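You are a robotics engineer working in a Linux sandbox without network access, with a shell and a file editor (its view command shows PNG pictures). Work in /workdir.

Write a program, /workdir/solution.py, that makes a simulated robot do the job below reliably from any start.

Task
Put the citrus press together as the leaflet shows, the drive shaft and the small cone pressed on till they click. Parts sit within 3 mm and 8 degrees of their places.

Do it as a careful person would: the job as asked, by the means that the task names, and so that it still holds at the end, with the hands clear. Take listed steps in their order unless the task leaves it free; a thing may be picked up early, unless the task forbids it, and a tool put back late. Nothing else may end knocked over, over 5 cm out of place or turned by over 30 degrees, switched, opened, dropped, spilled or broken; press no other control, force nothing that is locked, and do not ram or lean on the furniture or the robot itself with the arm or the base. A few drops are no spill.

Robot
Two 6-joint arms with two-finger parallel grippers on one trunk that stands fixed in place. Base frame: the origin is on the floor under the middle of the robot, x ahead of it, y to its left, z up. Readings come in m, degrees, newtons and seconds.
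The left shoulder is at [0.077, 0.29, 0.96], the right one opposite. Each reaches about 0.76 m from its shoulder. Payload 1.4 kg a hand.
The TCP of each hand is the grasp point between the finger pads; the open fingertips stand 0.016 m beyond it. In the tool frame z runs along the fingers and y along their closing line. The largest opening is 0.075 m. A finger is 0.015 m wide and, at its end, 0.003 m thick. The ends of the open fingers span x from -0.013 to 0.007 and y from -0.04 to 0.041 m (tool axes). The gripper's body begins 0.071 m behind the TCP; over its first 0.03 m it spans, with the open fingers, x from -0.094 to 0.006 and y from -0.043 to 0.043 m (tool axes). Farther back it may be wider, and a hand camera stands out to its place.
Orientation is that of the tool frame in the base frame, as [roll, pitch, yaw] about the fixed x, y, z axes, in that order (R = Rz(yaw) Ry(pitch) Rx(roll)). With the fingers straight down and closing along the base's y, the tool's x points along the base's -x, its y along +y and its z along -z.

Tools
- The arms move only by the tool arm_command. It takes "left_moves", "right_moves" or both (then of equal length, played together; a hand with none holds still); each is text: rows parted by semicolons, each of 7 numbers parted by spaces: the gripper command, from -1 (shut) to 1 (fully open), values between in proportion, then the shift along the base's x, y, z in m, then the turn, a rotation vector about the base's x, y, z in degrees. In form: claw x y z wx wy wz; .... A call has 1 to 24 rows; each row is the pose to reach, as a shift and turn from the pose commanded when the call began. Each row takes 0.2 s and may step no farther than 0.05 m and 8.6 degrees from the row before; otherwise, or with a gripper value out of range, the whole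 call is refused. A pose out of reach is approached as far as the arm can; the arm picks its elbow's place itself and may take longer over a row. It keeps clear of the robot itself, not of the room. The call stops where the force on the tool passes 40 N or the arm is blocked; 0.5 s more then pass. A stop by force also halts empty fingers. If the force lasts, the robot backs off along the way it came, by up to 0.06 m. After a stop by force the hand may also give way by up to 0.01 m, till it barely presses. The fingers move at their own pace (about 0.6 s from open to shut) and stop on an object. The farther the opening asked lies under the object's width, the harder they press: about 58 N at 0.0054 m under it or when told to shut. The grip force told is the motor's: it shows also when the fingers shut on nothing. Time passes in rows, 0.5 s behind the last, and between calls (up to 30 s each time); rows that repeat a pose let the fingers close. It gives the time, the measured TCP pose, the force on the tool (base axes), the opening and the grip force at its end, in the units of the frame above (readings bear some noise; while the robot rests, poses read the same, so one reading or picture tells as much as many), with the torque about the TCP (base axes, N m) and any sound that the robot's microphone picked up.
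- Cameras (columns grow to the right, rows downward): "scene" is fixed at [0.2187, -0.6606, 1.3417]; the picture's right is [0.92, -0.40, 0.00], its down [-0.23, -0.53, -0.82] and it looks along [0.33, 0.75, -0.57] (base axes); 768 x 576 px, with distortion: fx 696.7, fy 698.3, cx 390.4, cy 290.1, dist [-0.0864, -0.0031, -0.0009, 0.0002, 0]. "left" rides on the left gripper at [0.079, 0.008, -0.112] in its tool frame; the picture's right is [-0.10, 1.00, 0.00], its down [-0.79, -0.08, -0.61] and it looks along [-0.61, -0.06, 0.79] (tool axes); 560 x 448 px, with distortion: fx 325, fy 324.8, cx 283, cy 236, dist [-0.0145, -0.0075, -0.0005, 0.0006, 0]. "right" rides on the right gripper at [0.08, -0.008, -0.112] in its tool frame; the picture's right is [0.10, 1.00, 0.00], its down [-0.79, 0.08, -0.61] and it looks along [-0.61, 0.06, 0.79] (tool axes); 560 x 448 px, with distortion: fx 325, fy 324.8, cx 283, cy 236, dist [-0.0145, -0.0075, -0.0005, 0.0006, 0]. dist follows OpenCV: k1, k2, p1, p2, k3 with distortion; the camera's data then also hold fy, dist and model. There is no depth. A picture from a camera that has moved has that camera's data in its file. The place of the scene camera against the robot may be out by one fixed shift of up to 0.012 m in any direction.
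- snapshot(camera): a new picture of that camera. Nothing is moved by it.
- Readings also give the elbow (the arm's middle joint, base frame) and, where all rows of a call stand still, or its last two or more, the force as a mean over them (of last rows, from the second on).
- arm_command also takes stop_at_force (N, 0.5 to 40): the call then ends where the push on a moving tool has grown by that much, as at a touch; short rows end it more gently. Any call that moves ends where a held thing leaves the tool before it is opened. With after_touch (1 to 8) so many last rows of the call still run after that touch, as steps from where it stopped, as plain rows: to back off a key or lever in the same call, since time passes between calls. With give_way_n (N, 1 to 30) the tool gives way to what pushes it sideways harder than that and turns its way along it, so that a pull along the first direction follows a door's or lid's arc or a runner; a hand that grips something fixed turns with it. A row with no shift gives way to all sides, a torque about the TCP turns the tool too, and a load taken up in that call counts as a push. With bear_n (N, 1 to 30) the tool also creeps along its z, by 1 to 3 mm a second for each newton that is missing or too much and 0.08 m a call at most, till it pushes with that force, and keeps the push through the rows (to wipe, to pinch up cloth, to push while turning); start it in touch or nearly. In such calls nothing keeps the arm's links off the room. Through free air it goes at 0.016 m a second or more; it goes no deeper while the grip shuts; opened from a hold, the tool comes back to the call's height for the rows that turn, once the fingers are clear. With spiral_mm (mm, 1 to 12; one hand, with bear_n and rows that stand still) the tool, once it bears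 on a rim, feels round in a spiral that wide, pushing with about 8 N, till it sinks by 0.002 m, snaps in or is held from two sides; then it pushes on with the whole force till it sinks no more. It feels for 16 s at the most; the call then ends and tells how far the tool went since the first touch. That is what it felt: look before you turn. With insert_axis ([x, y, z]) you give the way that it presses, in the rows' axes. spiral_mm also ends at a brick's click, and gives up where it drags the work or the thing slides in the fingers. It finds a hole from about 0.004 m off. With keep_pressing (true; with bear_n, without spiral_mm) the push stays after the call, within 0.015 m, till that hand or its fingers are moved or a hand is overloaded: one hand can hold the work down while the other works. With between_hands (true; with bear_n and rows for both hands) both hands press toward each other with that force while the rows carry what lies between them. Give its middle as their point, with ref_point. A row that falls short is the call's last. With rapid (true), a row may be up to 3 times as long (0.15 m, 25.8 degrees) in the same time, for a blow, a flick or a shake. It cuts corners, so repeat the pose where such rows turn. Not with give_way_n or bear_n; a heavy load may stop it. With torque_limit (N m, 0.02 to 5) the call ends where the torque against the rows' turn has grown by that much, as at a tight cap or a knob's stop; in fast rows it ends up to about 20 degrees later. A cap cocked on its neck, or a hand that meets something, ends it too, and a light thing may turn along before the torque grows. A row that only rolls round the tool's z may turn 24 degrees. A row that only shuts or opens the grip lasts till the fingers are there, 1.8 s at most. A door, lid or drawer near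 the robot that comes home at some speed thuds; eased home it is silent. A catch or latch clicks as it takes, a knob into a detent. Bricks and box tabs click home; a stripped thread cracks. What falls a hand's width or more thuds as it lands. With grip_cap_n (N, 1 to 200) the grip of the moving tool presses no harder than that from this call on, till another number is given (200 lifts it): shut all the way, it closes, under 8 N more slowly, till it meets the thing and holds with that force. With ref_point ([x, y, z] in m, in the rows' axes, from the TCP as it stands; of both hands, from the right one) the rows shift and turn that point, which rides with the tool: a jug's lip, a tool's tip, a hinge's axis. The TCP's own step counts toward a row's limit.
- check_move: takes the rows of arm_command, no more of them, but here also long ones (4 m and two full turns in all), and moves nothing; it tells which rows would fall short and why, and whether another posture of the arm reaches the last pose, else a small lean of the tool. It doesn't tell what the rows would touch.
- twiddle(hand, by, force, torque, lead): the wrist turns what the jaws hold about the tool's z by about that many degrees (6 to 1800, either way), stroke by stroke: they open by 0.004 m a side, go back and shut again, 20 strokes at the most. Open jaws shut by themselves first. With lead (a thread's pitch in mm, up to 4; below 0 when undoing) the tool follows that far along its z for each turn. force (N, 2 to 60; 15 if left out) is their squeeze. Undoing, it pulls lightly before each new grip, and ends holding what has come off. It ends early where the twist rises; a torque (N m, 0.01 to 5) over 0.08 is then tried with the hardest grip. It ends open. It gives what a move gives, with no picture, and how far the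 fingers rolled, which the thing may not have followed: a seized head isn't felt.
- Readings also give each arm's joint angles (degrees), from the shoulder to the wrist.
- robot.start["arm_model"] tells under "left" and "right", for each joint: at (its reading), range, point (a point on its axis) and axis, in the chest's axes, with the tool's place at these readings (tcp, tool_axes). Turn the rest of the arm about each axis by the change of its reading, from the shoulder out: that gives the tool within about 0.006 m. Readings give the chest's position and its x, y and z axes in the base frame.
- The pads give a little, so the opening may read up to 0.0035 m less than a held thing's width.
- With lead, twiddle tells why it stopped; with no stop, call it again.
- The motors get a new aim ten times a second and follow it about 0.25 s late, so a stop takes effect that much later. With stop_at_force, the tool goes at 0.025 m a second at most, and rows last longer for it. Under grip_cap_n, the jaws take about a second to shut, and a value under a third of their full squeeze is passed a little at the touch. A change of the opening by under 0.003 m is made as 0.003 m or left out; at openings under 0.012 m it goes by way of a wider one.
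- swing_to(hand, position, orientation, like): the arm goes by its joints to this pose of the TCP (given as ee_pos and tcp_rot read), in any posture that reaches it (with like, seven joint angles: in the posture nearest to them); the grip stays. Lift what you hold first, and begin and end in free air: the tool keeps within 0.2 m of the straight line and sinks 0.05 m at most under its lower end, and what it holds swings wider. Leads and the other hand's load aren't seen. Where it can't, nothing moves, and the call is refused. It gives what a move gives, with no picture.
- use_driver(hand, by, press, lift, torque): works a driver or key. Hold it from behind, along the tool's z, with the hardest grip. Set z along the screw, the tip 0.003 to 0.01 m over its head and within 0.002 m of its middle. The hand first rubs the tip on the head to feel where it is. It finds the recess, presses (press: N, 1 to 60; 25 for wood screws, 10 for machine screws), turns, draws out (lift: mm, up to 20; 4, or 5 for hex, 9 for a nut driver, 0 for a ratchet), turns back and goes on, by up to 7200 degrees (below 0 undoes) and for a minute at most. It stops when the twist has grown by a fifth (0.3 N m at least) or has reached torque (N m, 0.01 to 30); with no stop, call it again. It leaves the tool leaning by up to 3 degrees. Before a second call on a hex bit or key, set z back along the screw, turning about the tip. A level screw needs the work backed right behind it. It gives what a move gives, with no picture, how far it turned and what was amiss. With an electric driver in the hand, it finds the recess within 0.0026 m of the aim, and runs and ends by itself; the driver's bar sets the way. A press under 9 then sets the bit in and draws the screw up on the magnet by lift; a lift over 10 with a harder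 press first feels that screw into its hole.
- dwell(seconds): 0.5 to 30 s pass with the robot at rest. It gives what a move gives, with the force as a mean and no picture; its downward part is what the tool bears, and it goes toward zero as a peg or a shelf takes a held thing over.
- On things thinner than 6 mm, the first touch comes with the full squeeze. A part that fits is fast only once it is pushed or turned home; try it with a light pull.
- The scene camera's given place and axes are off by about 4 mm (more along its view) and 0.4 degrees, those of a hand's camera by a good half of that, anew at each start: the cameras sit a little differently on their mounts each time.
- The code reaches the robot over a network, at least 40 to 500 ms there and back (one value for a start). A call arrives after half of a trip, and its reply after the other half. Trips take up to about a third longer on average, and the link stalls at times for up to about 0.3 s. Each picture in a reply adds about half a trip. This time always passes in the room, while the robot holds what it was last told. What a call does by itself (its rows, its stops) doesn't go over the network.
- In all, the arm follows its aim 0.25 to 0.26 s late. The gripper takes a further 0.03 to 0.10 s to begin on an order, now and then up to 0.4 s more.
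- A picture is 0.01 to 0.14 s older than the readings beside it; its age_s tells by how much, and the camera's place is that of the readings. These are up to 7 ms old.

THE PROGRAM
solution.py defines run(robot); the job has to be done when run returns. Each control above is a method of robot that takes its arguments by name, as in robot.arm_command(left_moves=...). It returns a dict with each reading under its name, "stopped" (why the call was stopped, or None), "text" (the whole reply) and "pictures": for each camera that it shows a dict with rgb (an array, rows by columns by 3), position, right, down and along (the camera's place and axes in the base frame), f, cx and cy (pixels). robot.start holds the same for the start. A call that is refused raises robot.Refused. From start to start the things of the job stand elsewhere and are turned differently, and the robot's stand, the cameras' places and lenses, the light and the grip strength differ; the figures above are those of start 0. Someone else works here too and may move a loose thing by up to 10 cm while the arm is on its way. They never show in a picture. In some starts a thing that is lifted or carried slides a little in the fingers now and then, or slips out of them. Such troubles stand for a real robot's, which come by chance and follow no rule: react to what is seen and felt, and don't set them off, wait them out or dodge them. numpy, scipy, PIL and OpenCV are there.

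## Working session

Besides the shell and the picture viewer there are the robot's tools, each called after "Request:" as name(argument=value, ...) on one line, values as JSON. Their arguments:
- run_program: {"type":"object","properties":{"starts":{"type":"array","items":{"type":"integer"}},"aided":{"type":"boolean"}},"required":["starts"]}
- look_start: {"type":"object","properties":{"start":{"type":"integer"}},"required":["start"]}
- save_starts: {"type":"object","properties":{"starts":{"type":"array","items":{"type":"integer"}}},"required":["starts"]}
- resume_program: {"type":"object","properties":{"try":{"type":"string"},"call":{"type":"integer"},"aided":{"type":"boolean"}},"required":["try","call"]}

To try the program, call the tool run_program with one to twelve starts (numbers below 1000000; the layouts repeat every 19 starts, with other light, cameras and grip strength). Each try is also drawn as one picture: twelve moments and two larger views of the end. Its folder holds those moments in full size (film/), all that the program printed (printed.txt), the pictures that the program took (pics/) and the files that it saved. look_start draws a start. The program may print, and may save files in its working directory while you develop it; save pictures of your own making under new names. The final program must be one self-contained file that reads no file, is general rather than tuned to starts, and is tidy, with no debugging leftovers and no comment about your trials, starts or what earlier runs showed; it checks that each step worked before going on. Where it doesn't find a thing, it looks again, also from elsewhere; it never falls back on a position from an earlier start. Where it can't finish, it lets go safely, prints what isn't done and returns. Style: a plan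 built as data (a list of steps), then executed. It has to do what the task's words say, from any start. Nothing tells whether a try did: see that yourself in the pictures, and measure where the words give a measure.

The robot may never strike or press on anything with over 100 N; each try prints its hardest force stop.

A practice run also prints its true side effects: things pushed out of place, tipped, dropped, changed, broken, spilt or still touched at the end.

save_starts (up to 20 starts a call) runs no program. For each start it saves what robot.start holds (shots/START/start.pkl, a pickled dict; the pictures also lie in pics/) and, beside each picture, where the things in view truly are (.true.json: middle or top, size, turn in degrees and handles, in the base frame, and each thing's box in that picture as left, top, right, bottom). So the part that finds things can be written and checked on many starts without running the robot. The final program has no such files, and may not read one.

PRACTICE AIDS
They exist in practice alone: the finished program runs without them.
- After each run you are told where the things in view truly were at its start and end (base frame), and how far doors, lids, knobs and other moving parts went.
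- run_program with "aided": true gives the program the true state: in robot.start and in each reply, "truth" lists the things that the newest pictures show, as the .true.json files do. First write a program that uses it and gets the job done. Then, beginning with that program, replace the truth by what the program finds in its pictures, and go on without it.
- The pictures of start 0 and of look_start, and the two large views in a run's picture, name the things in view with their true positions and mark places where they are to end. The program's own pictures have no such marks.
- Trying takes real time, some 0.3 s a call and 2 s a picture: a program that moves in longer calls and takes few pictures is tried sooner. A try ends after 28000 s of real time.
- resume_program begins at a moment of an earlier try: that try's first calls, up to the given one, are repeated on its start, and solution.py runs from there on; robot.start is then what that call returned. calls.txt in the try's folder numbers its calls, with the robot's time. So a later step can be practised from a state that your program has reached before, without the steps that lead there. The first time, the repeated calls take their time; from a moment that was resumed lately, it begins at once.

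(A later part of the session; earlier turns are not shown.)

```bash
cd /workdir && cat dev/src/10_math.py dev/src/20_shapes.py dev/src/30_belief.py
```

```text
"""Puts the citrus press together as its leaflet shows.

The arms' readings are too coarse for the fits, so the program keeps a Kalman
filter of the arms' errors and the parts' poses, and feeds it by fitting edge
models of the parts to the pictures. PLAN lists the assembly steps; each one is
picked, set in its place and then checked by eye.
"""
import copy
from collections import Counter
from contextlib import suppress
from dataclasses import dataclass, replace
from functools import cached_property
from itertools import product

import cv2
import numpy as np
from scipy.spatial import ConvexHull
from scipy.spatial.transform import Rotation

MM = 0.001
DEG = np.pi / 180
X, Y, Z = np.eye(3)
TABLE = 0.74


class Trouble(Exception):
    """Something went otherwise than planned; the step is taken up again from what is seen then."""


# ---------------------------------------------------------------- poses

def pose(position=(0, 0, 0), rotvec=(0, 0, 0)):
    T = np.eye(4)
    T[:3, :3] = cv2.Rodrigues(np.array(rotvec, float))[0]
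    T[:3, 3] = position
    return T


def turn(axis, degrees):
    return pose(rotvec=axis * degrees * DEG)


def rotvec(T):
    return Rotation.from_matrix(T[:3, :3]).as_rotvec()


def offset(T):
    """The shift and the rotation vector of a pose, as six numbers."""
    return np.r_[T[:3, 3], rotvec(T)]


def inverse(T):
    return np.linalg.inv(T)


def gap(start, end):
    """The shift and the turn from one pose to another, in the room's axes."""
    return np.r_[end[:3, 3] - start[:3, 3], rotvec(end @ inverse(start))]


def moved(T, step):
    return pose(T[:3, 3] + step[:3], step[3:]) @ pose(rotvec=rotvec(T))


def raised(T, height):
    return pose(height * Z) @ T


def carry(T, points):
    return points @ T[:3, :3].T + T[:3, 3]


def adjoint(T):
    """Takes a small shift and turn from the frame T to the frame that T is given in."""
    A = np.zeros((6, 6))
    A[:3, :3] = A[3:, 3:] = T[:3, :3]
    A[:3, 3:] = np.cross(T[:3, 3], T[:3, :3].T).T
    return A


def heading(T):
    return np.arctan2(T[1, 0] - T[0, 1], T[0, 0] + T[1, 1]) / DEG


def upright(T):
    return pose(T[:3, 3], heading(T) * DEG * Z)


def tilt(T):
    return np.arccos(np.clip(T[2, 2], -1, 1)) / DEG


def wrap(degrees, period=360):
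    return (degrees + period / 2) % period - period / 2


def variance(side, height, lean, spin):
    """Covariance of a pose from standard deviations in mm and degrees."""
    return np.diag(np.square([side * MM, side * MM, height * MM, lean * DEG, lean * DEG, spin * DEG]))


# ---------------------------------------------------------------- arm kinematics

SIDE = {'left': 1, 'right': -1}
OTHER = {'left': 'right', 'right': 'left'}
JOINT_LOW = np.array([-148, -88, 16, -88, 2, -118.0])
JOINT_HIGH = np.array([173, 118, 175, 88, 178, 118.0])
UPPER_ARM, FOREARM, WRIST = np.array([0, 0, 0.264]), np.array([0.245, 0, 0.06]), np.array([0, 0, -0.074])
FLANGE_TO_TCP = pose((-0.044, 0, -0.1663)) @ turn(Y, 180)
FULL_OPENING = 0.075
STIFFNESS = np.array([80, 80, 80, 10, 10, 10]) * DEG       # N m for each degree that a joint trails its command


def shoulder(hand):
    return np.array([0.06, 0.3 * SIDE[hand], 0.96])


def joint_axes(hand):
    return -SIDE[hand] * Z, Y, Y, Y, SIDE[hand] * X, SIDE[hand] * Z


def link_poses(hand, joints):
    """The frames of the six joints and of the TCP."""
    links = shoulder(hand), 0.02 * X, UPPER_ARM, FOREARM, WRIST, (0, 0, 0)
    frames = [np.eye(4)]
    for link, axis, angle in zip(links, joint_axes(hand), joints - np.array([0, 0, 90, 90, 90, 0])):
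        frames.append(frames[-1] @ pose(link, axis * angle * DEG))
    return frames[1:] + [frames[-1] @ FLANGE_TO_TCP]


def joint_twists(hand, links):
    """For each joint, the shift and turn that it gives the tool, in the room's frame."""
    axes = np.array([T[:3, :3] @ axis for T, axis in zip(links, joint_axes(hand))])
    return np.c_[np.cross([T[:3, 3] for T in links[:6]], axes), axes]


def between(hand, start, goal, stride):
    """Joint angles from start to goal, so close that the TCP steps no farther than stride and 6 degrees."""
    path = [link_poses(hand, joints)[-1] for joints in np.linspace(start, goal, 7)]
    steps = np.array([gap(a, b) for a, b in zip(path, path[1:])]).reshape(-1, 2, 3)
    count = 6 * (np.linalg.norm(steps, axis=2) / (stride, 6 * DEG)).max()
    return np.linspace(start, goal, int(count) + 2)[1:]


def joints_for(hand, tcp):
    """Joint angles for a TCP pose; out of reach, the elbow's angle falls below its range."""
    flange = tcp @ inverse(FLANGE_TO_TCP)
    wrist = flange[:3, 3] - shoulder(hand)
    swing = np.arctan2(wrist[1], wrist[0]) / DEG
    G = turn(Z, -swing) @ flange
    pitch, roll, spin = np.arctan2(G[0, 2], G[2, 2]), -np.arcsin(G[1, 2]), np.arctan2(G[1, 0], G[1, 1])
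    out = np.hypot(wrist[0], wrist[1]) - 0.02 - WRIST[2] * np.sin(pitch)
    up = wrist[2] - WRIST[2] * np.cos(pitch)
    upper, fore = UPPER_ARM[2], np.linalg.norm(FOREARM)
    bend = np.arccos(np.clip((out ** 2 + up ** 2 - upper ** 2 - fore ** 2) / (2 * upper * fore), -1, 1))
    lift = np.arctan2(out, up) - np.arctan2(fore * np.sin(bend), upper + fore * np.cos(bend))
    elbow = bend + np.arctan2(FOREARM[2], FOREARM[0])
    side = SIDE[hand]
    return np.array([-side * swing * DEG, lift, elbow, pitch + np.pi - lift - elbow,
                     np.pi / 2 + side * roll, side * spin]) / DEG


def joint_room(joints):
    """Degrees left to the nearest joint limit; an arm close to stretched counts as close to one."""
    room = np.minimum(joints - JOINT_LOW, JOINT_HIGH - joints)
    room[2] *= 0.4
    return room.min()


def hand_pose(position, yaw, lean):
    """Fingers down, closing across the direction yaw and leaning forward along it."""
    return pose(position, Z * yaw * DEG) @ turn(Y, 180 - lean)


def bearing(hand, point):
    return np.arctan2(point[1] - shoulder(hand)[1], point[0] - shoulder(hand)[0]) / DEG


# ---------------------------------------------------------------- shapes (given in mm)

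def box(xs, ys, zs, yaw=0):
    return carry(turn(Z, yaw), np.array([(x, y, z) for x in xs for y in ys for z in zs], float))


def box_edges(*boxes):
    return [b[[i, i + k]] for b in boxes for i in range(8) for k in (1, 2, 4) if not i & k]


def arc(radius, height, start, end, count):
    angles = np.linspace(start, end, count) * DEG
    return np.c_[radius * np.cos(angles), radius * np.sin(angles), np.full(count, height)]


class Shape:
    """A turned body with convex blocks on it.

    A row of the profile holds radius, height, how well that circle shows as an edge, and how
    well the outline from there to the next row does. Lines are further edges that show.
    """

    def __init__(self, profile=(), blocks=(), lines=(), clear=False, grow=0.0):
        rows = np.array(profile, float).reshape(-1, 4)
        self.profile, self.circle_weight, self.side_weight = rows[:, :2] * MM, rows[:, 2], rows[:, 3]
        steps = np.diff(self.profile, axis=0)
        self.normals = steps[:, ::-1] * (1, -1) / np.linalg.norm(steps, axis=1)[:, None]
        self.hulls = [ConvexHull(np.array(block) * MM) for block in blocks]
        self.planes = [np.unique(hull.equations.round(7), axis=0) for hull in self.hulls]
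        self.segments = np.array([pair for line in lines for pair in zip(line[:-1], line[1:])]).reshape(-1, 2, 3) * MM
        self.clear, self.grow = clear, grow * MM
        corners = np.vstack([arc(r, z, 0, 315, 8) for r, z in self.profile] + [hull.points for hull in self.hulls])
        self.middle = (corners.min(0) + corners.max(0)) / 2
        self.size = np.linalg.norm(corners - self.middle, axis=1).max()
        self.height = corners[:, 2].max()
        self.radius = self.profile[:, 0].max(initial=0)
        self.reach = np.hypot(corners[:, 0], corners[:, 1]).max()

    def edges(self, eye, spacing):
        """Points on the edges as seen from eye: places, directions, weights, and which are on lines."""
        found = []
        for (r, z), weight in zip(self.profile, self.circle_weight):
            if weight:
                points = arc(r, z, 0, 360, int(np.clip(2 * np.pi * r / spacing, 12, 100)) + 1)[1:]
                found.append((points, np.cross(Z, points) / r, weight, False))
        straight = [(a, b, 1.0, True) for a, b in self.segments]
        distance, azimuth = np.hypot(eye[0], eye[1]) + 1e-9, np.arctan2(eye[1], eye[0])
        for i in np.nonzero(self.side_weight)[0]:
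            (r0, z0), (r1, z1), (nr, nz) = self.profile[i], self.profile[i + 1], self.normals[i]
            cosine = (r0 - nz * (eye[2] - z0) / nr) / distance
            if abs(cosine) < 1:
                for angle in azimuth + np.arccos(cosine) * np.array([1, -1]):
                    out = np.array([np.cos(angle), np.sin(angle), 0])
                    straight.append((r0 * out + z0 * Z, r1 * out + z1 * Z, self.side_weight[i], False))
        for a, b, weight, is_line in straight:
            length = np.linalg.norm(b - a)
            count = int(np.clip(length / spacing * (1.4 if is_line else 1), 1, 24))
            along = (np.arange(count)[:, None] + 1) / (count + 1)
            found.append((a + along * (b - a), np.tile((b - a) / length, (count, 1)), weight, is_line))
        return (np.vstack([f[0] for f in found]), np.vstack([f[1] for f in found]),
                *(np.concatenate([np.full(len(f[0]), f[k]) for f in found]) for k in (2, 3)))

    def hides(self, points, eye):
        """Which of the points lie behind this shape, seen from eye."""
        length = np.linalg.norm(eye - points, axis=1)
        rays = (eye - points) / length[:, None]
        hit = np.zeros(len(points), bool)
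        miss = np.linalg.norm(np.cross(self.middle - points, rays), axis=1)
        near = np.nonzero(miss < self.size + self.grow)[0]
        if len(near):
            with np.errstate(all='ignore'):
                if len(self.profile) and not self.clear:
                    hit[near] = self.profile_hit(points[near], rays[near])
                for planes in self.planes:
                    rate = rays[near] @ planes[:, :3].T
                    t = (self.grow - 0.2 * MM - planes[:, 3] - points[near] @ planes[:, :3].T) / rate
                    enter = np.where(rate < 0, t, 0).max(1)
                    leave = np.where(rate >= 0, t, np.inf).min(1)
                    hit[near] |= (enter < leave) & (leave < length[near])
        return hit

    def profile_hit(self, points, rays):
        pp, pr, rr = ((a[:, :2] * b[:, :2]).sum(1) for a, b in ((points, points), (points, rays), (rays, rays)))
        outward = np.r_[self.normals[:1], self.normals[:-1] + self.normals[1:], self.normals[-1:]].clip(-1, 1)
        core = self.profile - 0.2 * MM * outward
        hit = np.zeros(len(points), bool)
        for (r0, z0), (r1, z1), nz in zip(core[:-1], core[1:], self.normals[:, 1]):
            if abs(nz) > 0.99:
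                t = (z0 - points[:, 2]) / rays[:, 2]
                square = pp + 2 * t * pr + t * t * rr
                hit |= (t > 0.6 * MM) & ((square - r0 ** 2) * (square - r1 ** 2) < 0)
                continue
            slope = (r1 - r0) / (z1 - z0)
            e, g = r0 + slope * (points[:, 2] - z0), slope * rays[:, 2]
            a, b, c = rr - g * g, pr - e * g, pp - e * e
            root = np.sqrt(b * b - a * c)
            for t in ((root - b) / a, (-root - b) / a):
                z = points[:, 2] + t * rays[:, 2]
                hit |= (t > 0.6 * MM) & ((z - z0) * (z - z1) < 0)
        return hit

    def distance(self, points):
        """Distance of each point from the surface, negative inside."""
        best = np.full(len(points), np.inf)
        if len(self.profile):
            spot = np.c_[np.hypot(points[:, 0], points[:, 1]), points[:, 2]][:, None]
            start, step = self.profile, np.roll(self.profile, -1, axis=0) - self.profile
            along = (((spot - start) * step).sum(2) / (step ** 2).sum(1)).clip(0, 1)
            best = np.linalg.norm(spot - start - along[..., None] * step, axis=2).min(1)
            with np.errstate(all='ignore'):
                level = (spot[..., 1] - start[:, 1]) / step[:, 1]
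                crossed = (level >= 0) & (level < 1) & (start[:, 0] + level * step[:, 0] > spot[..., 0])
            best[crossed.sum(1) % 2 == 1] *= -1
        for planes in self.planes:
            best = np.minimum(best, (points @ planes[:, :3].T + planes[:, 3]).max(1))
        return best

    def skin(self, spacing):
        """Points spread over the surface."""
        points = [arc(r, z, 0, 360, int(7 * r / spacing) + 3) for r, z in self.profile]
        for hull in self.hulls:
            for corners in hull.points[hull.simplices]:
                n = int(np.ptp(corners, axis=0).max() / spacing * 1.5) + 1
                points.append(np.array([(i, j, n - i - j) for i in range(n + 1) for j in range(n + 1 - i)]) @ corners / n)
        points = np.vstack(points)
        return points[np.unique(np.rint(points / spacing), axis=0, return_index=True)[1]]


def finger(side):
    def section(z, back, thick):
        return box((back, 7), (0, side * thick), (z,))
    tip, neck, knee, root = section(15.5, -5.5, 2.8), section(-11.4, -28, 7.5), section(-30, -46, 15), section(-57, -94, 26)
    outer = np.array([(6.5, 2.9, 14.6), (6.5, 7.5, -11.4), (7, 25.9, -57)]) * (1, side, 1)
    inner = np.array([(6.8, 0.4, 16.6), (-5.7, -0.3, 14.6), (-38.2, 1.2, -22)]) * (1, side, 1)
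    return Shape(blocks=[np.r_[tip, neck], np.r_[neck, knee], np.r_[knee, root, section(-72, -94, 26)]],
                 lines=[outer, inner], grow=1.2)


FINGERS = {1: finger(1), -1: finger(-1)}
PALM = Shape(blocks=[box((-94, 8), (-52, 52), (-100, -61)), box((-80, -8), (-36, 36), (-205, -100))], grow=2)
CAMERA = Shape(blocks=[carry(turn(Y, -38), box((-12, 12), (-21, 21), (-12, 12))) + (88, 0, -124),
                       box((-8, 80), (-6, 6), (-150, -135))], grow=2)
ARM_LINKS = {1: Shape(blocks=[box((-40, 40), (-45, 45), (-40, 304))], grow=8),
             2: Shape(blocks=[box((-40, 280), (-40, 40), (-10, 100))], grow=8),
             3: Shape(blocks=[box((-45, 45), (-40, 40), (-110, 35))], grow=8)}
STAND = Shape(blocks=[np.r_[box((-80, 172), (-420, 420), (828, 892)), box((-80, 150), (-420, 420), (740,))]])

STUB = box((-4, 4), (-4, 4), (50, 63))
LABEL = np.r_[arc(55.2, 16, -121, -59, 9), arc(55.2, 30, -59, -121, 9), arc(55.2, 16, -121, -121, 1)]
SQUARE = box((-5, 5), (-5, 5), (66.3, 90.3))
HANDLE = [box((48.5, 71.5), (-6.8, 6.8), (42, 49.8)), box((65.5, 71), (-6.8, 6.8), (12, 42))]
BLADES = [box(xs, (-1.4, 1.4), zs, yaw) for yaw in (0, 90, 180, 270)
          for xs, zs in (((12, 27), (15, 24)), ((14.6, 37), (0, 15)))]
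WIPER_HOLE = arc(7.5, 27, 45, 405, 5)

SHAPES = {
    'base': Shape([(0, 0, 0, 0), (51, 0, 0, 0), (55.1, 6, 1, 1), (55.1, 40, 0, 1), (53, 50, 0, 1), (53, 57, 1, 0),
                   (50.3, 57, .5, 0), (48.7, 54.8, .5, 0), (48.7, 50, 1, 0), (0, 50, 0, 0)],
                  [STUB], box_edges(STUB) + [LABEL]),
    'shaft holder': Shape([(0, 0, 0, 0), (26, 0, 1, 1), (26, 5.2, 1, 0), (13.8, 5.2, 1, 1), (13.8, 22, 1, 0),
                           (10.4, 22, 1, 0), (10.4, 5, 0, 0), (0, 5, 0, 0)]),
    'drive shaft': Shape([(0, 0, 0, 0), (9, 0, 1, 1), (9, 66.3, 1, 0), (0, 66.3, 0, 0)], [SQUARE], box_edges(SQUARE)),
    'seal ring': Shape([(9.7, 0, 0, 0), (15, 0.3, 1, 1), (15, 10.5, 1, 0), (9.6, 10.5, 1, 0), (9.6, 0.3, 1, 0)]),
    'jug': Shape([(15.7, 0, 0, 0), (48, 0, 0, 0), (48, 3.5, 1, 1), (48, 51.6, 1, 0), (45.3, 51.6, 1, 0),
                  (45.3, 3.5, 1, 0), (18.6, 3.5, 0, 1), (18.6, 43.6, 1, 0), (15.6, 43.6, 1, 0), (15.6, 3.5, 1, 0)],
                 HANDLE, box_edges(*HANDLE), clear=True),
    'strainer': Shape([(9.7, 0, 0, 0), (43.5, 0, 1, 0), (44.5, 7, 0, 0), (50.8, 7, 1, 1), (50.8, 23.7, 1, 0),
                       (48, 23.7, 1, 0), (48, 10, 1, 0), (40.4, 10, 1, 0), (40.4, 3, 0, 0), (13.2, 3, 1, 1),
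                       (13.2, 18, 1, 0), (9.6, 18, 1, 0), (9.6, 0.1, 0, 0)]),
    'wiper': Shape([(5.4, 15, 0, 0), (12, 15, 1, 1), (12, 27, 1, 0), (5.4, 27, 0, 0)],
                   BLADES, box_edges(*BLADES) + [WIPER_HOLE]),
    'small cone': Shape([(0, 0, 0, 0), (24.5, 0, 1, 0), (24.5, 2.8, 1, 0), (21, 2.8, 1, 1), (21, 13.6, 1, .4),
                         (16.3, 23, 0, .4), (9.1, 33, 0, .4), (2.8, 38, 0, 0), (0, 38, 0, 0)]),
    'large cone': Shape([(0, 0, 0, 0), (29, 0, 1, 1), (29, 12.2, 1, .4), (23.8, 26, 0, .4), (14.1, 41, 0, .4),
                         (3.5, 49.5, 0, 0), (0, 49.5, 0, 0)]),
    'dust cover': Shape([(0, 0, 0, 0), (45, 0, 1, 0), (47, 9, 0, 0), (51.3, 10.2, 1, 0), (47.3, 10.2, 1, 1),
                         (47.3, 62.2, 1, 1), (35, 78.3, 1, 0), (11, 78.3, 1, 1), (11, 92.4, 1, 0), (9.2, 94.4, 1, 0),
                         (0, 94.4, 0, 0)], clear=True),
    'yoghurt dome': Shape([(0, 0, 0, 0), (92.5, 0, .5, .5), (92.5, 49.5, 1, 0), (82, 63, 1, 0), (12.5, 63, 0, 1),
                           (12.5, 84, 1, 0), (0, 84, 0, 0)], clear=True),
}


def arm_bodies(hand, joints, tcp, opening):
    """The shapes of one arm with their poses."""
    links = link_poses(hand, joints)
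    return ([(FINGERS[side], tcp @ pose(side * opening / 2 * Y)) for side in FINGERS] + [(PALM, tcp), (CAMERA, tcp)]
            + [(shape, links[i]) for i, shape in ARM_LINKS.items()])


# ---------------------------------------------------------------- what is known, and how well

JOINT_ERRORS = np.array([0.8, 1.2, 1.2, 2.5, 2.5, 2.5, 0.08]) * DEG
SWING_PLAY = 0.21 * DEG
PINCH = pose((0.002, 0, 0.01))
SAG = variance(2.5, 2.5, 0.5, 0.5)


class Belief:
    """An iterated Kalman filter over a tree of frames.

    Each frame has a pose in its parent's frame and six error terms. The root of an arm has seven
    instead: the offsets of its joints and the play of the first one.
    """

    def __init__(self):
        self.parent, self.local, self.slot = {}, {}, {}
        self.joints, self.slack, self.opening = {}, {}, {}
        self.cov = np.zeros((0, 0))

    def copy(self):
        twin = copy.copy(self)
        twin.__dict__ = {key: value.copy() for key, value in self.__dict__.items()}
        return twin

    def put(self, name, parent, local, cov):
        """Adds a frame, or starts it afresh."""
        if name not in self.slot:
            self.slot[name] = slice(len(self.cov), len(self.cov) + len(cov))
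            self.cov = np.pad(self.cov, (0, len(cov)))
        slot = self.slot[name]
        self.parent[name], self.local[name] = parent, local
        self.cov[slot] = self.cov[:, slot] = 0
        self.cov[slot, slot] = cov

    def forget(self, name):
        self.parent.pop(name, None)

    def knows(self, name):
        return name in self.parent and (self.parent[name] is None or self.knows(self.parent[name]))

    def loosen(self, name, cov):
        self.cov[self.slot[name], self.slot[name]] += cov

    def add_arm(self, hand, tcp, opening):
        self.put(hand + ' arm', None, np.r_[np.zeros(6), SWING_PLAY], np.diag(JOINT_ERRORS ** 2))
        self.put(hand, hand + ' arm', np.eye(4), SAG)
        self.joints[hand], self.slack[hand], self.opening[hand] = joints_for(hand, tcp), 0.0, opening

    def follow(self, hand, tcp, opening):
        """Takes in new readings. The part of the error that depends on the posture fades with the motion."""
        joints = joints_for(hand, tcp)
        step = joints - self.joints[hand]
        self.opening[hand] = opening
        if np.abs(step).max() < 0.02:
            return
        slack = np.clip(self.slack[hand] - step[0] / 0.3, -0.5, 0.5)
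        kept = np.exp(-0.5 * step @ step / 50 ** 2)
        slot = self.slot[hand]
        self.cov[slot] *= kept
        self.cov[:, slot] *= kept
        self.loosen(hand, SAG * (1 - kept ** 2) + variance(0.25 + 0.4 * abs(slack - self.slack[hand]), 0.25, 0.06, 0.1))
        rest = offset(self.local[hand]) * kept
        self.local[hand], self.joints[hand], self.slack[hand] = pose(rest[:3], rest[3:]), joints, slack

    def joint_errors(self, hand):
        errors = self.local[hand + ' arm'] / DEG
        return errors[:6] + np.eye(6)[0] * errors[6] * self.slack[hand]

    def reading_for(self, hand, tcp):
        """The joint readings at which the TCP truly has this pose."""
        return joints_for(hand, tcp @ inverse(self.local[hand])) - self.joint_errors(hand)

    def tcp_at(self, hand, joints):
        return link_poses(hand, joints + self.joint_errors(hand))[-1] @ self.local[hand]

    def linearised(self, name):
        """A frame's pose in the room and how each error term moves it."""
        slope = np.zeros((6, len(self.cov)))
        if name is None:
            return np.eye(4), slope
        if name.endswith(' arm'):
            hand = name.split()[0]
            links = link_poses(hand, self.joints[hand] + self.joint_errors(hand))
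            twists = joint_twists(hand, links)
            slope[:, self.slot[name]] = np.r_[twists, twists[:1] * self.slack[hand]].T
            return links[-1], slope
        T, slope = self.linearised(self.parent[name])
        T = T @ self.local[name]
        slope[:, self.slot[name]] += adjoint(T)
        return T, slope

    def relative(self, name, frame):
        """The pose of name in frame, and how the error terms move it in its own axes."""
        (T, slope), (origin, origin_slope) = self.linearised(name), self.linearised(frame)
        return inverse(origin) @ T, adjoint(inverse(T)) @ (slope - origin_slope)

    def where(self, name, frame=None):
        if frame:
            return inverse(self.where(frame)) @ self.where(name)
        if name in SIDE:
            return self.tcp_at(name, self.joints[name])
        if name and name not in self.parent:
            raise Trouble(f'the {name} is not where it was')
        return self.where(self.parent[name]) @ self.local[name] if name else np.eye(4)

    def doubt(self, name, frame):
        slope = self.relative(name, frame)[1]
        return slope @ self.cov @ slope.T

    def attach(self, name, parent):
        """Lets a frame ride with another parent from now on."""
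        local, slope = self.relative(name, parent)
        change = np.eye(len(self.cov))
        change[self.slot[name]] = slope
        self.parent[name], self.local[name], self.cov = parent, local, change @ self.cov @ change.T

    def respin(self, name, degrees):
        """Turns a frame about its own axis."""
        change = np.eye(len(self.cov))
        change[self.slot[name], self.slot[name]] = adjoint(turn(Z, -degrees))
        self.local[name], self.cov = self.local[name] @ turn(Z, degrees), change @ self.cov @ change.T

    def grip(self, name, hand):
        """Lets a thing ride with the hand, whose fingers have centred it between them."""
        self.attach(name, hand)
        local = self.local[name] = self.local[name].copy()
        pinch = local[:3, 3] + local[:3, 2] * (inverse(local) @ PINCH)[2, 3]
        local[1, 3] -= pinch[1]
        self.loosen(name, variance(0.3, 0.3, 0.7, 1.5))

    def sliding(self, name, shift, pivot):
        """The doubt that comes of a held thing's sliding and pivoting between the pads."""
        change = adjoint(inverse(self.local[name]) @ PINCH)
        spreads = [shift * MM, 0.3 * MM, shift * MM, 0.2 * DEG, pivot * DEG, 0.2 * DEG]
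        return change @ np.diag(np.square(spreads)) @ change.T

    def shifted(self, errors):
        twin = self.copy()
        for name in self.parent:
            e = errors[self.slot[name]]
            twin.local[name] = self.local[name] + e if len(e) == 7 else self.local[name] @ pose(e[:3], e[3:])
        return twin

    def told(self, name, frame, at, info, pull=np.zeros(6), noise=np.zeros((6, 6)), rounds=3):
        """The belief after a measurement of name in frame, given in information form round the pose at.

        Also gives the squared Mahalanobis length of the change.
        """
        errors, result = np.zeros(len(self.cov)), self
        for _ in range(rounds):
            T, slope = result.relative(name, frame)
            cross = self.cov @ slope.T
            blend = np.linalg.inv(np.eye(6) + info @ (slope @ cross + noise))
            force = blend @ (pull - info @ (offset(inverse(at) @ T) - slope @ errors))
            errors = cross @ force
            result = self.shifted(errors)
        cov = self.cov - cross @ blend @ info @ cross.T
        result.cov = (cov + cov.T) / 2
        return result, force @ slope @ errors

    def things(self):
        return [name for name in SHAPES if self.knows(name)]

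    def bodies(self):
        """Every shape that can hide or be hit, as (owner, shape, pose)."""
        found = [(name, SHAPES[name], self.where(name)) for name in self.things()] + [('stand', STAND, np.eye(4))]
        for hand, joints in self.joints.items():
            found += [(hand, shape, T) for shape, T in arm_bodies(hand, joints, self.where(hand), self.opening[hand])]
        return found
```

```bash
cd /workdir && cat dev/src/40_vision.py
```

```text
# ---------------------------------------------------------------- pictures

# Log ratios red/green and green/blue with their spreads, then the range of log brightness against the table's.
COLOURS = {
    'wood': (0.21, 0.29, 0.07, 0.09, -9, 9),
    'red': (1.0, 0.13, 0.3, 0.22, -9, 9),
    'orange': (0.55, 0.62, 0.17, 0.22, -9, 9),
    'yellow': (0.2, 1.3, 0.14, 0.4, -9, 9),
    'green': (-0.36, 0.8, 0.22, 0.35, -9, 9),
    'white': (0.01, 0.03, 0.07, 0.09, 0.1, 9),
    'glass': (0.05, 0.08, 0.07, 0.09, -0.6, 0.45),
    'dark': (0.07, 0.08, 0.14, 0.16, -9, -0.35),
}
# Level slices through each thing that show its colour: colour, inner and outer radius, height.
SLICES = {
    'base': [('white', 8, 45, 51)],
    'shaft holder': [('white', 15, 25, 5)],
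    'drive shaft': [('dark', 0, 6, 30), ('dark', 0, 6, 55), ('dark', 0, 4, 78)],
    'seal ring': [('red', 10.5, 14, 8)],
    'jug': [('glass', 0, 44, 20)],
    'strainer': [('green', 40, 49, 12), ('green', 12, 40, 4)],
    'wiper': [('orange', 7, 11, 24)],
    'small cone': [('green', 0, 18, 12)],
    'large cone': [('yellow', 0, 25, 12)],
    'dust cover': [('glass', 0, 44, 40), ('white', 0, 8, 88)],
    'yoghurt dome': [('glass', 0, 85, 25), ('white', 0, 9, 80)],
}
# Things that aren't round: the turn after which they look the same, and coloured spots that tell their heading.
HEADINGS = {
    'base': (360, 'dark', arc(55.6, 23, -118, -62, 9)),
    'drive shaft': (90, 'dark', arc(7, 90.6, 45, 315, 4)),
    'jug': (360, 'green', np.array([(x, 0, 50) for x in (52, 57, 62, 67, 70)])),
    'wiper': (90, 'orange', np.r_[arc(20, 24.4, 0, 270, 4), arc(25, 24.4, 0, 270, 4), arc(34, 15.4, 0, 270, 4)]),
}
# How much of its outline a thing usually shows where it is.
SHARPNESS = {'base': .7, 'strainer': .68, 'large cone': .7, 'seal ring': .74, 'small cone': .66, 'wiper': .54,
             'shaft holder': .68, 'drive shaft': .6, 'dust cover': .48, 'jug': .42, 'yoghurt dome': .42,
             'left': .8, 'right': .8}
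TRACKED, FOUND = 0.6, 0.75
HEADING_STEP = 5
CELL = 2 * MM
GRID = np.stack(np.meshgrid(np.arange(0.1, 0.8, CELL), np.arange(-0.42, 0.42, CELL), [TABLE], indexing='ij'), -1)[:, :, 0]
FIT_NOISE = variance(0.12, 0.12, 0.12, 0.3)
LYING_LOOSE = variance(7, 0.2, 0.1, 8)


@dataclass
class Outline:
    """The visible edge points of a thing in a picture."""
    pixels: np.ndarray
    normals: np.ndarray
    weights: np.ndarray
    on_line: np.ndarray
    flow: np.ndarray        # how each pixel moves with the thing's pose

    def slopes(self):
        return np.einsum('ni,nij->nj', self.normals, self.flow)


class View:
    """One picture, and the ways to find and measure things in it."""

    def __init__(self, camera, picture):
        self.camera, self.lens, self.data = camera, camera + ' lens', picture
        rgb = picture['rgb'].astype(np.float32)
        self.image = cv2.GaussianBlur(rgb, (0, 0), 0.6)
        soft = cv2.GaussianBlur(rgb, (0, 0), 1.0)
        self.gx, self.gy = cv2.Sobel(soft, -1, 1, 0, scale=0.125), cv2.Sobel(soft, -1, 0, 1, scale=0.125)
        logs = np.log(self.image + 8)
        self.tone = np.dstack([logs[..., 0] - logs[..., 1], logs[..., 1] - logs[..., 2], logs.mean(2)])
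        wood = self.likeness(self.tone, 'wood') > 0.7
        self.tone[..., 2] -= np.median(self.tone[..., 2][wood]) if wood.sum() > 2000 else 4.8

    @staticmethod
    def likeness(tone, colour):
        a, b, spread_a, spread_b, darkest, brightest = COLOURS[colour]
        gap = ((tone[..., 0] - a) / spread_a) ** 2 + ((tone[..., 1] - b) / spread_b) ** 2
        gap += ((tone[..., 2] - tone[..., 2].clip(darkest, brightest)) / 0.12) ** 2
        return 1 / (1 + (gap / 2) ** 2)

    def pixel(self, points):
        depth = np.maximum(points[..., 2], 1e-3)
        x, y = points[..., 0] / depth, points[..., 1] / depth
        k1, k2, p1, p2 = self.data['dist'][:4]
        r2 = np.minimum(x * x + y * y, 2)
        gain = 1 + k1 * r2 + k2 * r2 * r2
        return np.stack([self.data['f'] * (x * gain + 2 * p1 * x * y + p2 * (r2 + 2 * x * x)) + self.data['cx'],
                         self.data['fy'] * (y * gain + p1 * (r2 + 2 * y * y) + 2 * p2 * x * y) + self.data['cy']], -1)

    @staticmethod
    def sample(image, pixels):
        at = pixels.reshape(len(pixels), -1, 2).astype(np.float32)
        values = cv2.remap(image, at[..., 0], at[..., 1], cv2.INTER_CUBIC, borderMode=cv2.BORDER_REPLICATE)
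        return values.reshape(*pixels.shape[:-1], -1)

    def framed(self, pixels):
        return ((pixels > 3) & (pixels < np.array(self.image.shape[1::-1]) - 4)).all(-1)

    def visible(self, belief, name, points, through_itself=False):
        """Which points of a thing are in the picture with nothing known before them."""
        lens, T = belief.where(self.lens), belief.where(name)
        points = carry(T, points)
        seen = self.framed(self.pixel(carry(inverse(lens), points)))
        for owner, shape, frame in belief.bodies():
            own_camera = owner == self.camera and shape is CAMERA
            if seen.any() and not own_camera and not (through_itself and owner == name):
                into = inverse(frame)
                seen[seen] = ~shape.hides(carry(into, points[seen]), carry(into, lens[:3, 3]))
        return seen

    def outline(self, belief, name):
        T = belief.where(name, self.lens)
        spacing = 4 * np.linalg.norm(T[:3, 3]) / self.data['f']
        if name in SIDE:
            both = [FINGERS[side].edges(Z, spacing) for side in FINGERS]
            points, along, weights, on_line = (np.concatenate(pair) for pair in zip(*both))
            points[:, 1] += np.repeat(list(FINGERS), len(points) // 2) * belief.opening[name] / 2
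        else:
            points, along, weights, on_line = SHAPES[name].edges(inverse(T)[:3, 3], spacing)
        seen = self.visible(belief, name, points, through_itself=name in SIDE)
        if seen.sum() < 12:
            return None
        points, along = points[seen], along[seen]
        pixels = self.pixel(carry(T, points))
        flow = np.stack([(self.pixel(carry(T, points + 1e-5 * e)) - pixels) * 1e5 for e in (X, Y, Z)], 2)
        tangents = np.einsum('nij,nj->ni', flow, along)
        normals = tangents[:, ::-1] * (-1, 1) / (np.linalg.norm(tangents, axis=1)[:, None] + 1e-9)
        return Outline(pixels, normals, weights[seen], on_line[seen],
                       np.concatenate([flow, np.cross(points[:, None], flow)], 2))

    def match(self, outline, window):
        """For each edge point, how far along its normal the picture's edge lies, and how surely."""
        steps = np.arange(-np.ceil(2.5 * window) - 1.5, np.ceil(2.5 * window) + 1.6, 0.5)
        across = outline.pixels[:, None] + steps[:, None] * outline.normals[:, None]
        tangents = outline.normals[:, None, ::-1] * (1, -1)
        profile = sum(self.sample(self.image, across + k * tangents) for k in (-1, 0, 1)) / 3
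        rise = np.linalg.norm(profile[:, 2:] - profile[:, :-2], axis=2)
        a, b, c = rise[:, :-2], rise[:, 1:-1], rise[:, 2:]
        peak = (b > a) & (b >= c)
        places = steps[2:-2] + peak * 0.25 * (a - c) / np.minimum(a - 2 * b + c, -1e-3)
        strength = peak * b * b / (b * b + 36) * np.sqrt(b / (rise.max(1, keepdims=True) + 1e-6))
        strength *= np.exp(-0.5 * (places / window) ** 2)
        total = strength.sum(1)
        return (strength * places).sum(1) / (total + 1e-9), total / (total + 0.15)

    def edginess(self, pixels, normals, reach=0):
        """How clearly the picture has an edge across each normal, for every shift up to reach pixels."""
        steps = np.arange(-reach, reach + 1)
        u, v = np.rint(pixels).astype(int).T
        rows = (v[:, None, None] + steps[:, None]).clip(0, self.image.shape[0] - 1)
        columns = (u[:, None, None] + steps).clip(0, self.image.shape[1] - 1)
        gx, gy, (nx, ny) = self.gx[rows, columns], self.gy[rows, columns], normals.T.astype(np.float32)[..., None, None, None]
        across, along = ((gx * nx + gy * ny) ** 2).sum(3), ((gx * ny - gy * nx) ** 2).sum(3)
        return across / (across + 4 * along + 16)

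    def colour_share(self, belief, name, colour, points, through_itself=True):
        """How much the visible ones of these points have the colour, and how many are visible."""
        points = points[self.visible(belief, name, points, through_itself)]
        if not len(points):
            return 0.0, 0
        tone = self.sample(self.tone, self.pixel(carry(belief.where(name, self.lens), points)))
        return self.likeness(tone, colour).mean(), len(points)

    def told(self, belief, guess, name, outline, gaps, sureness, window):
        """The belief after measuring the gaps between the picture's edges and the outline of the guess."""
        weights = outline.weights * sureness
        weights = weights / (1 + weights.sum() / 50) / (0.55 * window) ** 2
        slopes = outline.slopes()
        return belief.told(name, self.lens, guess.where(name, self.lens), slopes.T @ (slopes * weights[:, None]),
                           slopes.T @ (weights * gaps), FIT_NOISE, rounds=2)

    def refine(self, belief, guess, name, windows):
        """Pulls the outline onto the picture's edges. Gives the new belief and the quality of the fit."""
        for window in windows:
            outline = self.outline(guess, name)
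            if outline is None:
                return belief, 0.0
            gaps, sureness = self.match(outline, window)
            guess, surprise = self.told(belief, guess, name, outline, gaps, sureness, window)
        fitting = self.edginess(outline.pixels, outline.normals)[:, 0, 0] * np.exp(-0.5 * (gaps / 0.7) ** 2)
        share = fitting @ outline.weights / (outline.weights.sum() + 2)
        return guess, share / SHARPNESS[name] / (1 + (surprise / 40) ** 2)

    def fit(self, belief, name):
        """Seeks a thing as far round its believed place as the doubt allows. Gives the belief and the quality."""
        outline = self.outline(belief, name)
        if outline is None:
            return belief, None
        doubt = belief.doubt(name, self.lens)
        flow = outline.flow.mean(0)
        spread = flow @ doubt @ flow.T + np.eye(2)
        slopes = outline.slopes() - outline.normals @ flow
        warp = np.sqrt(np.einsum('ni,ij,nj->n', slopes, doubt, slopes).mean())
        windows = [w for w in (4, 3, 2.2, 1.6) if w < 1.5 * warp] + [1.5, 1.2, 0.9, 0.7, 0.7]
        reach = int(min(3 * np.sqrt(spread.diagonal().max()), 60))
        if reach < 5:
            return self.refine(belief, belief, name, windows)
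        some = slice(None, None, 1 + len(outline.pixels) // 120)
        score = np.average(self.edginess(outline.pixels[some], outline.normals[some], reach), 0, outline.weights[some])
        score = cv2.GaussianBlur(score, (0, 0), np.clip(warp / 2, 0.3, 2))
        shifts = np.dstack(np.meshgrid(*[np.arange(-reach, reach + 1)] * 2))
        score /= 1 + (np.einsum('rci,ij,rcj->rc', shifts, np.linalg.inv(spread), shifts) / 16) ** 2
        results = []
        for row, column in peaks(score, 3, 3, 0.75):
            gaps = outline.normals @ shifts[row, column]
            guess = self.told(belief, belief, name, outline, gaps, 1.0, 2 + 3 * warp)[0]
            results.append(self.refine(belief, guess, name, windows))
        return max(results, key=lambda result: result[1], default=(belief, 0.0))

    def colour_fit(self, belief, name):
        """How far a thing has its own colours, with the table's round it, from 0 to 1."""
        shares = [self.colour_share(belief, name, colour, slice_points(*disc)) for colour, *disc in SLICES[name]]
        own = np.mean([share for share, count in shares if count] or [1.0])
        around = arc(SHAPES[name].radius / MM + 7, 0, 0, 350, 36) * MM
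        wood, count = self.colour_share(belief, name, 'wood', around, through_itself=False)
        return min(1, own / 0.6) * (1 if belief.parent[name] or count < 6 else min(1, wood / 0.35))

    def bare(self, belief, name):
        """How much bare table shows where a thing should be."""
        wood, count = self.colour_share(belief, name, 'wood', slice_points(*SLICES[name][0][1:]))
        return wood * min(1, count / 16)

    def socket_heading(self, belief, name):
        """The heading of the dark square in a thing's underside, from its fourth moment; None if there is none."""
        spots = np.add.outer(*np.outer((1, 1j), np.arange(-11, 11.1, 0.25)))
        points = np.dstack([spots.real, spots.imag, np.zeros(spots.shape)]) * MM
        green = self.sample(self.image, self.pixel(carry(belief.where(name, self.lens), points)))[..., 1]
        dark = ((np.percentile(green, 60) - green) / (np.percentile(green, 60) - green.min() + 1) * 1.4 - 0.2).clip(0, 1)
        area = dark.sum() / 16
        moment = (dark * (spots - np.average(spots, weights=dark + 1e-9)) ** 4).sum() / 16
        return np.angle(-moment) / 4 / DEG if 60 < area < 160 and abs(moment) > area ** 3 / 150 else None

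    def heading_votes(self, belief, name):
        """For each heading of the thing in the room, how much the picture of it and its riders speaks for it."""
        angles = np.arange(0, HEADINGS[name][0], HEADING_STEP) - heading(belief.where(name))
        guess, votes = belief.copy(), np.zeros(len(angles))
        for member, (period, colour, spots) in HEADINGS.items():
            if name in (member, belief.parent.get(member)):
                for k, angle in enumerate(angles[:period // HEADING_STEP]):
                    guess.local[name] = belief.local[name] @ turn(Z, angle)
                    outline = self.outline(guess, member)
                    if outline and outline.on_line.any():
                        edges = self.edginess(outline.pixels[outline.on_line], outline.normals[outline.on_line]) - 0.3
                        share, count = self.colour_share(guess, member, colour, spots * MM, through_itself=False)
                        votes[k::period // HEADING_STEP] += edges.sum() + (share - 0.4) * count / len(spots) * len(edges) / 2
        return votes

    def candidates(self, belief, name, level):
        """Places on the table over which, at a level, the picture shows the thing's colours and circles."""
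        into = inverse(belief.where(self.lens))

        def plan_view(image, height):
            pixels = self.pixel(carry(into, GRID + (level + height) * Z))
            return self.sample(image, pixels) * self.framed(pixels)[..., None].astype(np.float32)

        shape = SHAPES[name]
        steps = np.arange(-int(shape.radius / CELL) - 2, int(shape.radius / CELL) + 3) * CELL
        dx, dy = np.meshgrid(steps, steps, indexing='ij')
        radius, angle = np.hypot(dx, dy), np.arctan2(dy, dx)
        colour_score = circle_score = 0
        for colour, inner, outer, height in SLICES[name]:
            disc = (radius >= inner * MM) & (radius <= outer * MM)
            colour_score += cv2.filter2D(self.likeness(plan_view(self.tone, height * MM), colour), -1, disc / disc.sum())
        for (r, z), weight in zip(shape.profile, shape.circle_weight):
            if weight:
                above = plan_view(self.image, z)
                gx, gy = cv2.Sobel(above, -1, 0, 1, scale=0.125), cv2.Sobel(above, -1, 1, 0, scale=0.125)
                norm = (gx * gx + gy * gy).sum(2) + 16
                ring = np.exp(-0.5 * ((radius - r) / CELL) ** 2)
                ring *= weight / shape.circle_weight.sum() / ring.sum()
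                circle_score += cv2.filter2D((gx * gx - gy * gy).sum(2) / norm, -1, ring * np.cos(2 * angle))
                circle_score += cv2.filter2D(2 * (gx * gy).sum(2) / norm, -1, ring * np.sin(2 * angle))
        score = colour_score / len(SLICES[name]) * (circle_score + 0.1)
        for other in belief.things():
            if other != name and belief.parent[other] is None:
                apart = np.linalg.norm(GRID[..., :2] - belief.where(other)[:2, 3], axis=2)
                score[apart < SHAPES[other].radius + shape.radius - 12 * MM] = 0
        return [GRID[spot] for spot in peaks(score, 4, 4, 0.4) if score[spot] > 0.03]

    def try_at(self, belief, name, parent, local, cov):
        """Fits a thing that may be near the given pose. Gives the belief and the quality."""
        trial, mark = belief.copy(), landmark(belief, name)
        trial.put(name, parent, local, cov)
        fitted, quality = self.fit(trial, mark)
        if quality and name in HEADINGS:
            spin = self.heading_votes(fitted, name).argmax() * HEADING_STEP - heading(trial.where(name))
            trial.put(name, parent, local @ turn(Z, spin), cov)
            fitted, quality = self.fit(trial, mark)
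        return fitted, quality and quality * self.colour_fit(fitted, mark)

    def find(self, belief, name):
        """Seeks a thing anywhere on the table. Gives the belief and the quality."""
        mark = landmark(belief, name)
        places = self.candidates(belief, mark, 0 if mark == name else belief.local[mark][2, 3])
        results = [self.try_at(belief, name, None, pose(place), LYING_LOOSE) for place in places]
        return max((result for result in results if result[1]), key=lambda result: result[1], default=(belief, 0.0))


def landmark(belief, name):
    """What a thing is best known by: the strainer covers the base once it is on."""
    return 'strainer' if belief.parent.get('strainer') == name else name


def slice_points(inner, outer, height):
    return MM * np.vstack([arc(r, height, 0, 330, 12) for r in np.linspace(inner, outer, 3)])


def peaks(score, count, apart, share):
    """The highest local maxima of a map that reach a share of its top, as (row, column)."""
    score = score.astype(np.float32)
    tops = (score >= cv2.dilate(score, np.ones((2 * apart + 1,) * 2))) & (score > share * score.max())
    return sorted(zip(*np.nonzero(tops)), key=lambda spot: -score[spot])[:count]


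def read_pose(reading, hand):
    return pose(reading[hand + '_ee_pos'], Rotation.from_euler('xyz', reading[hand + '_tcp_rot'], degrees=True).as_rotvec())


def first_belief(start):
    belief = Belief()
    for camera, picture in start['pictures'].items():
        axes = np.array([picture['right'], picture['down'], picture['along']]).T
        lens = pose(picture['position'], Rotation.from_matrix(axes).as_rotvec())
        if camera in SIDE:
            tcp = read_pose(start, camera)
            belief.add_arm(camera, tcp, start[camera + '_grip_width'])
            belief.put(camera + ' lens', camera, inverse(tcp) @ lens, variance(2.2, 2.2, 0.2, 0.2))
        else:
            belief.put(camera + ' lens', None, lens, variance(7, 8, 0.4, 0.4))
    return belief
```

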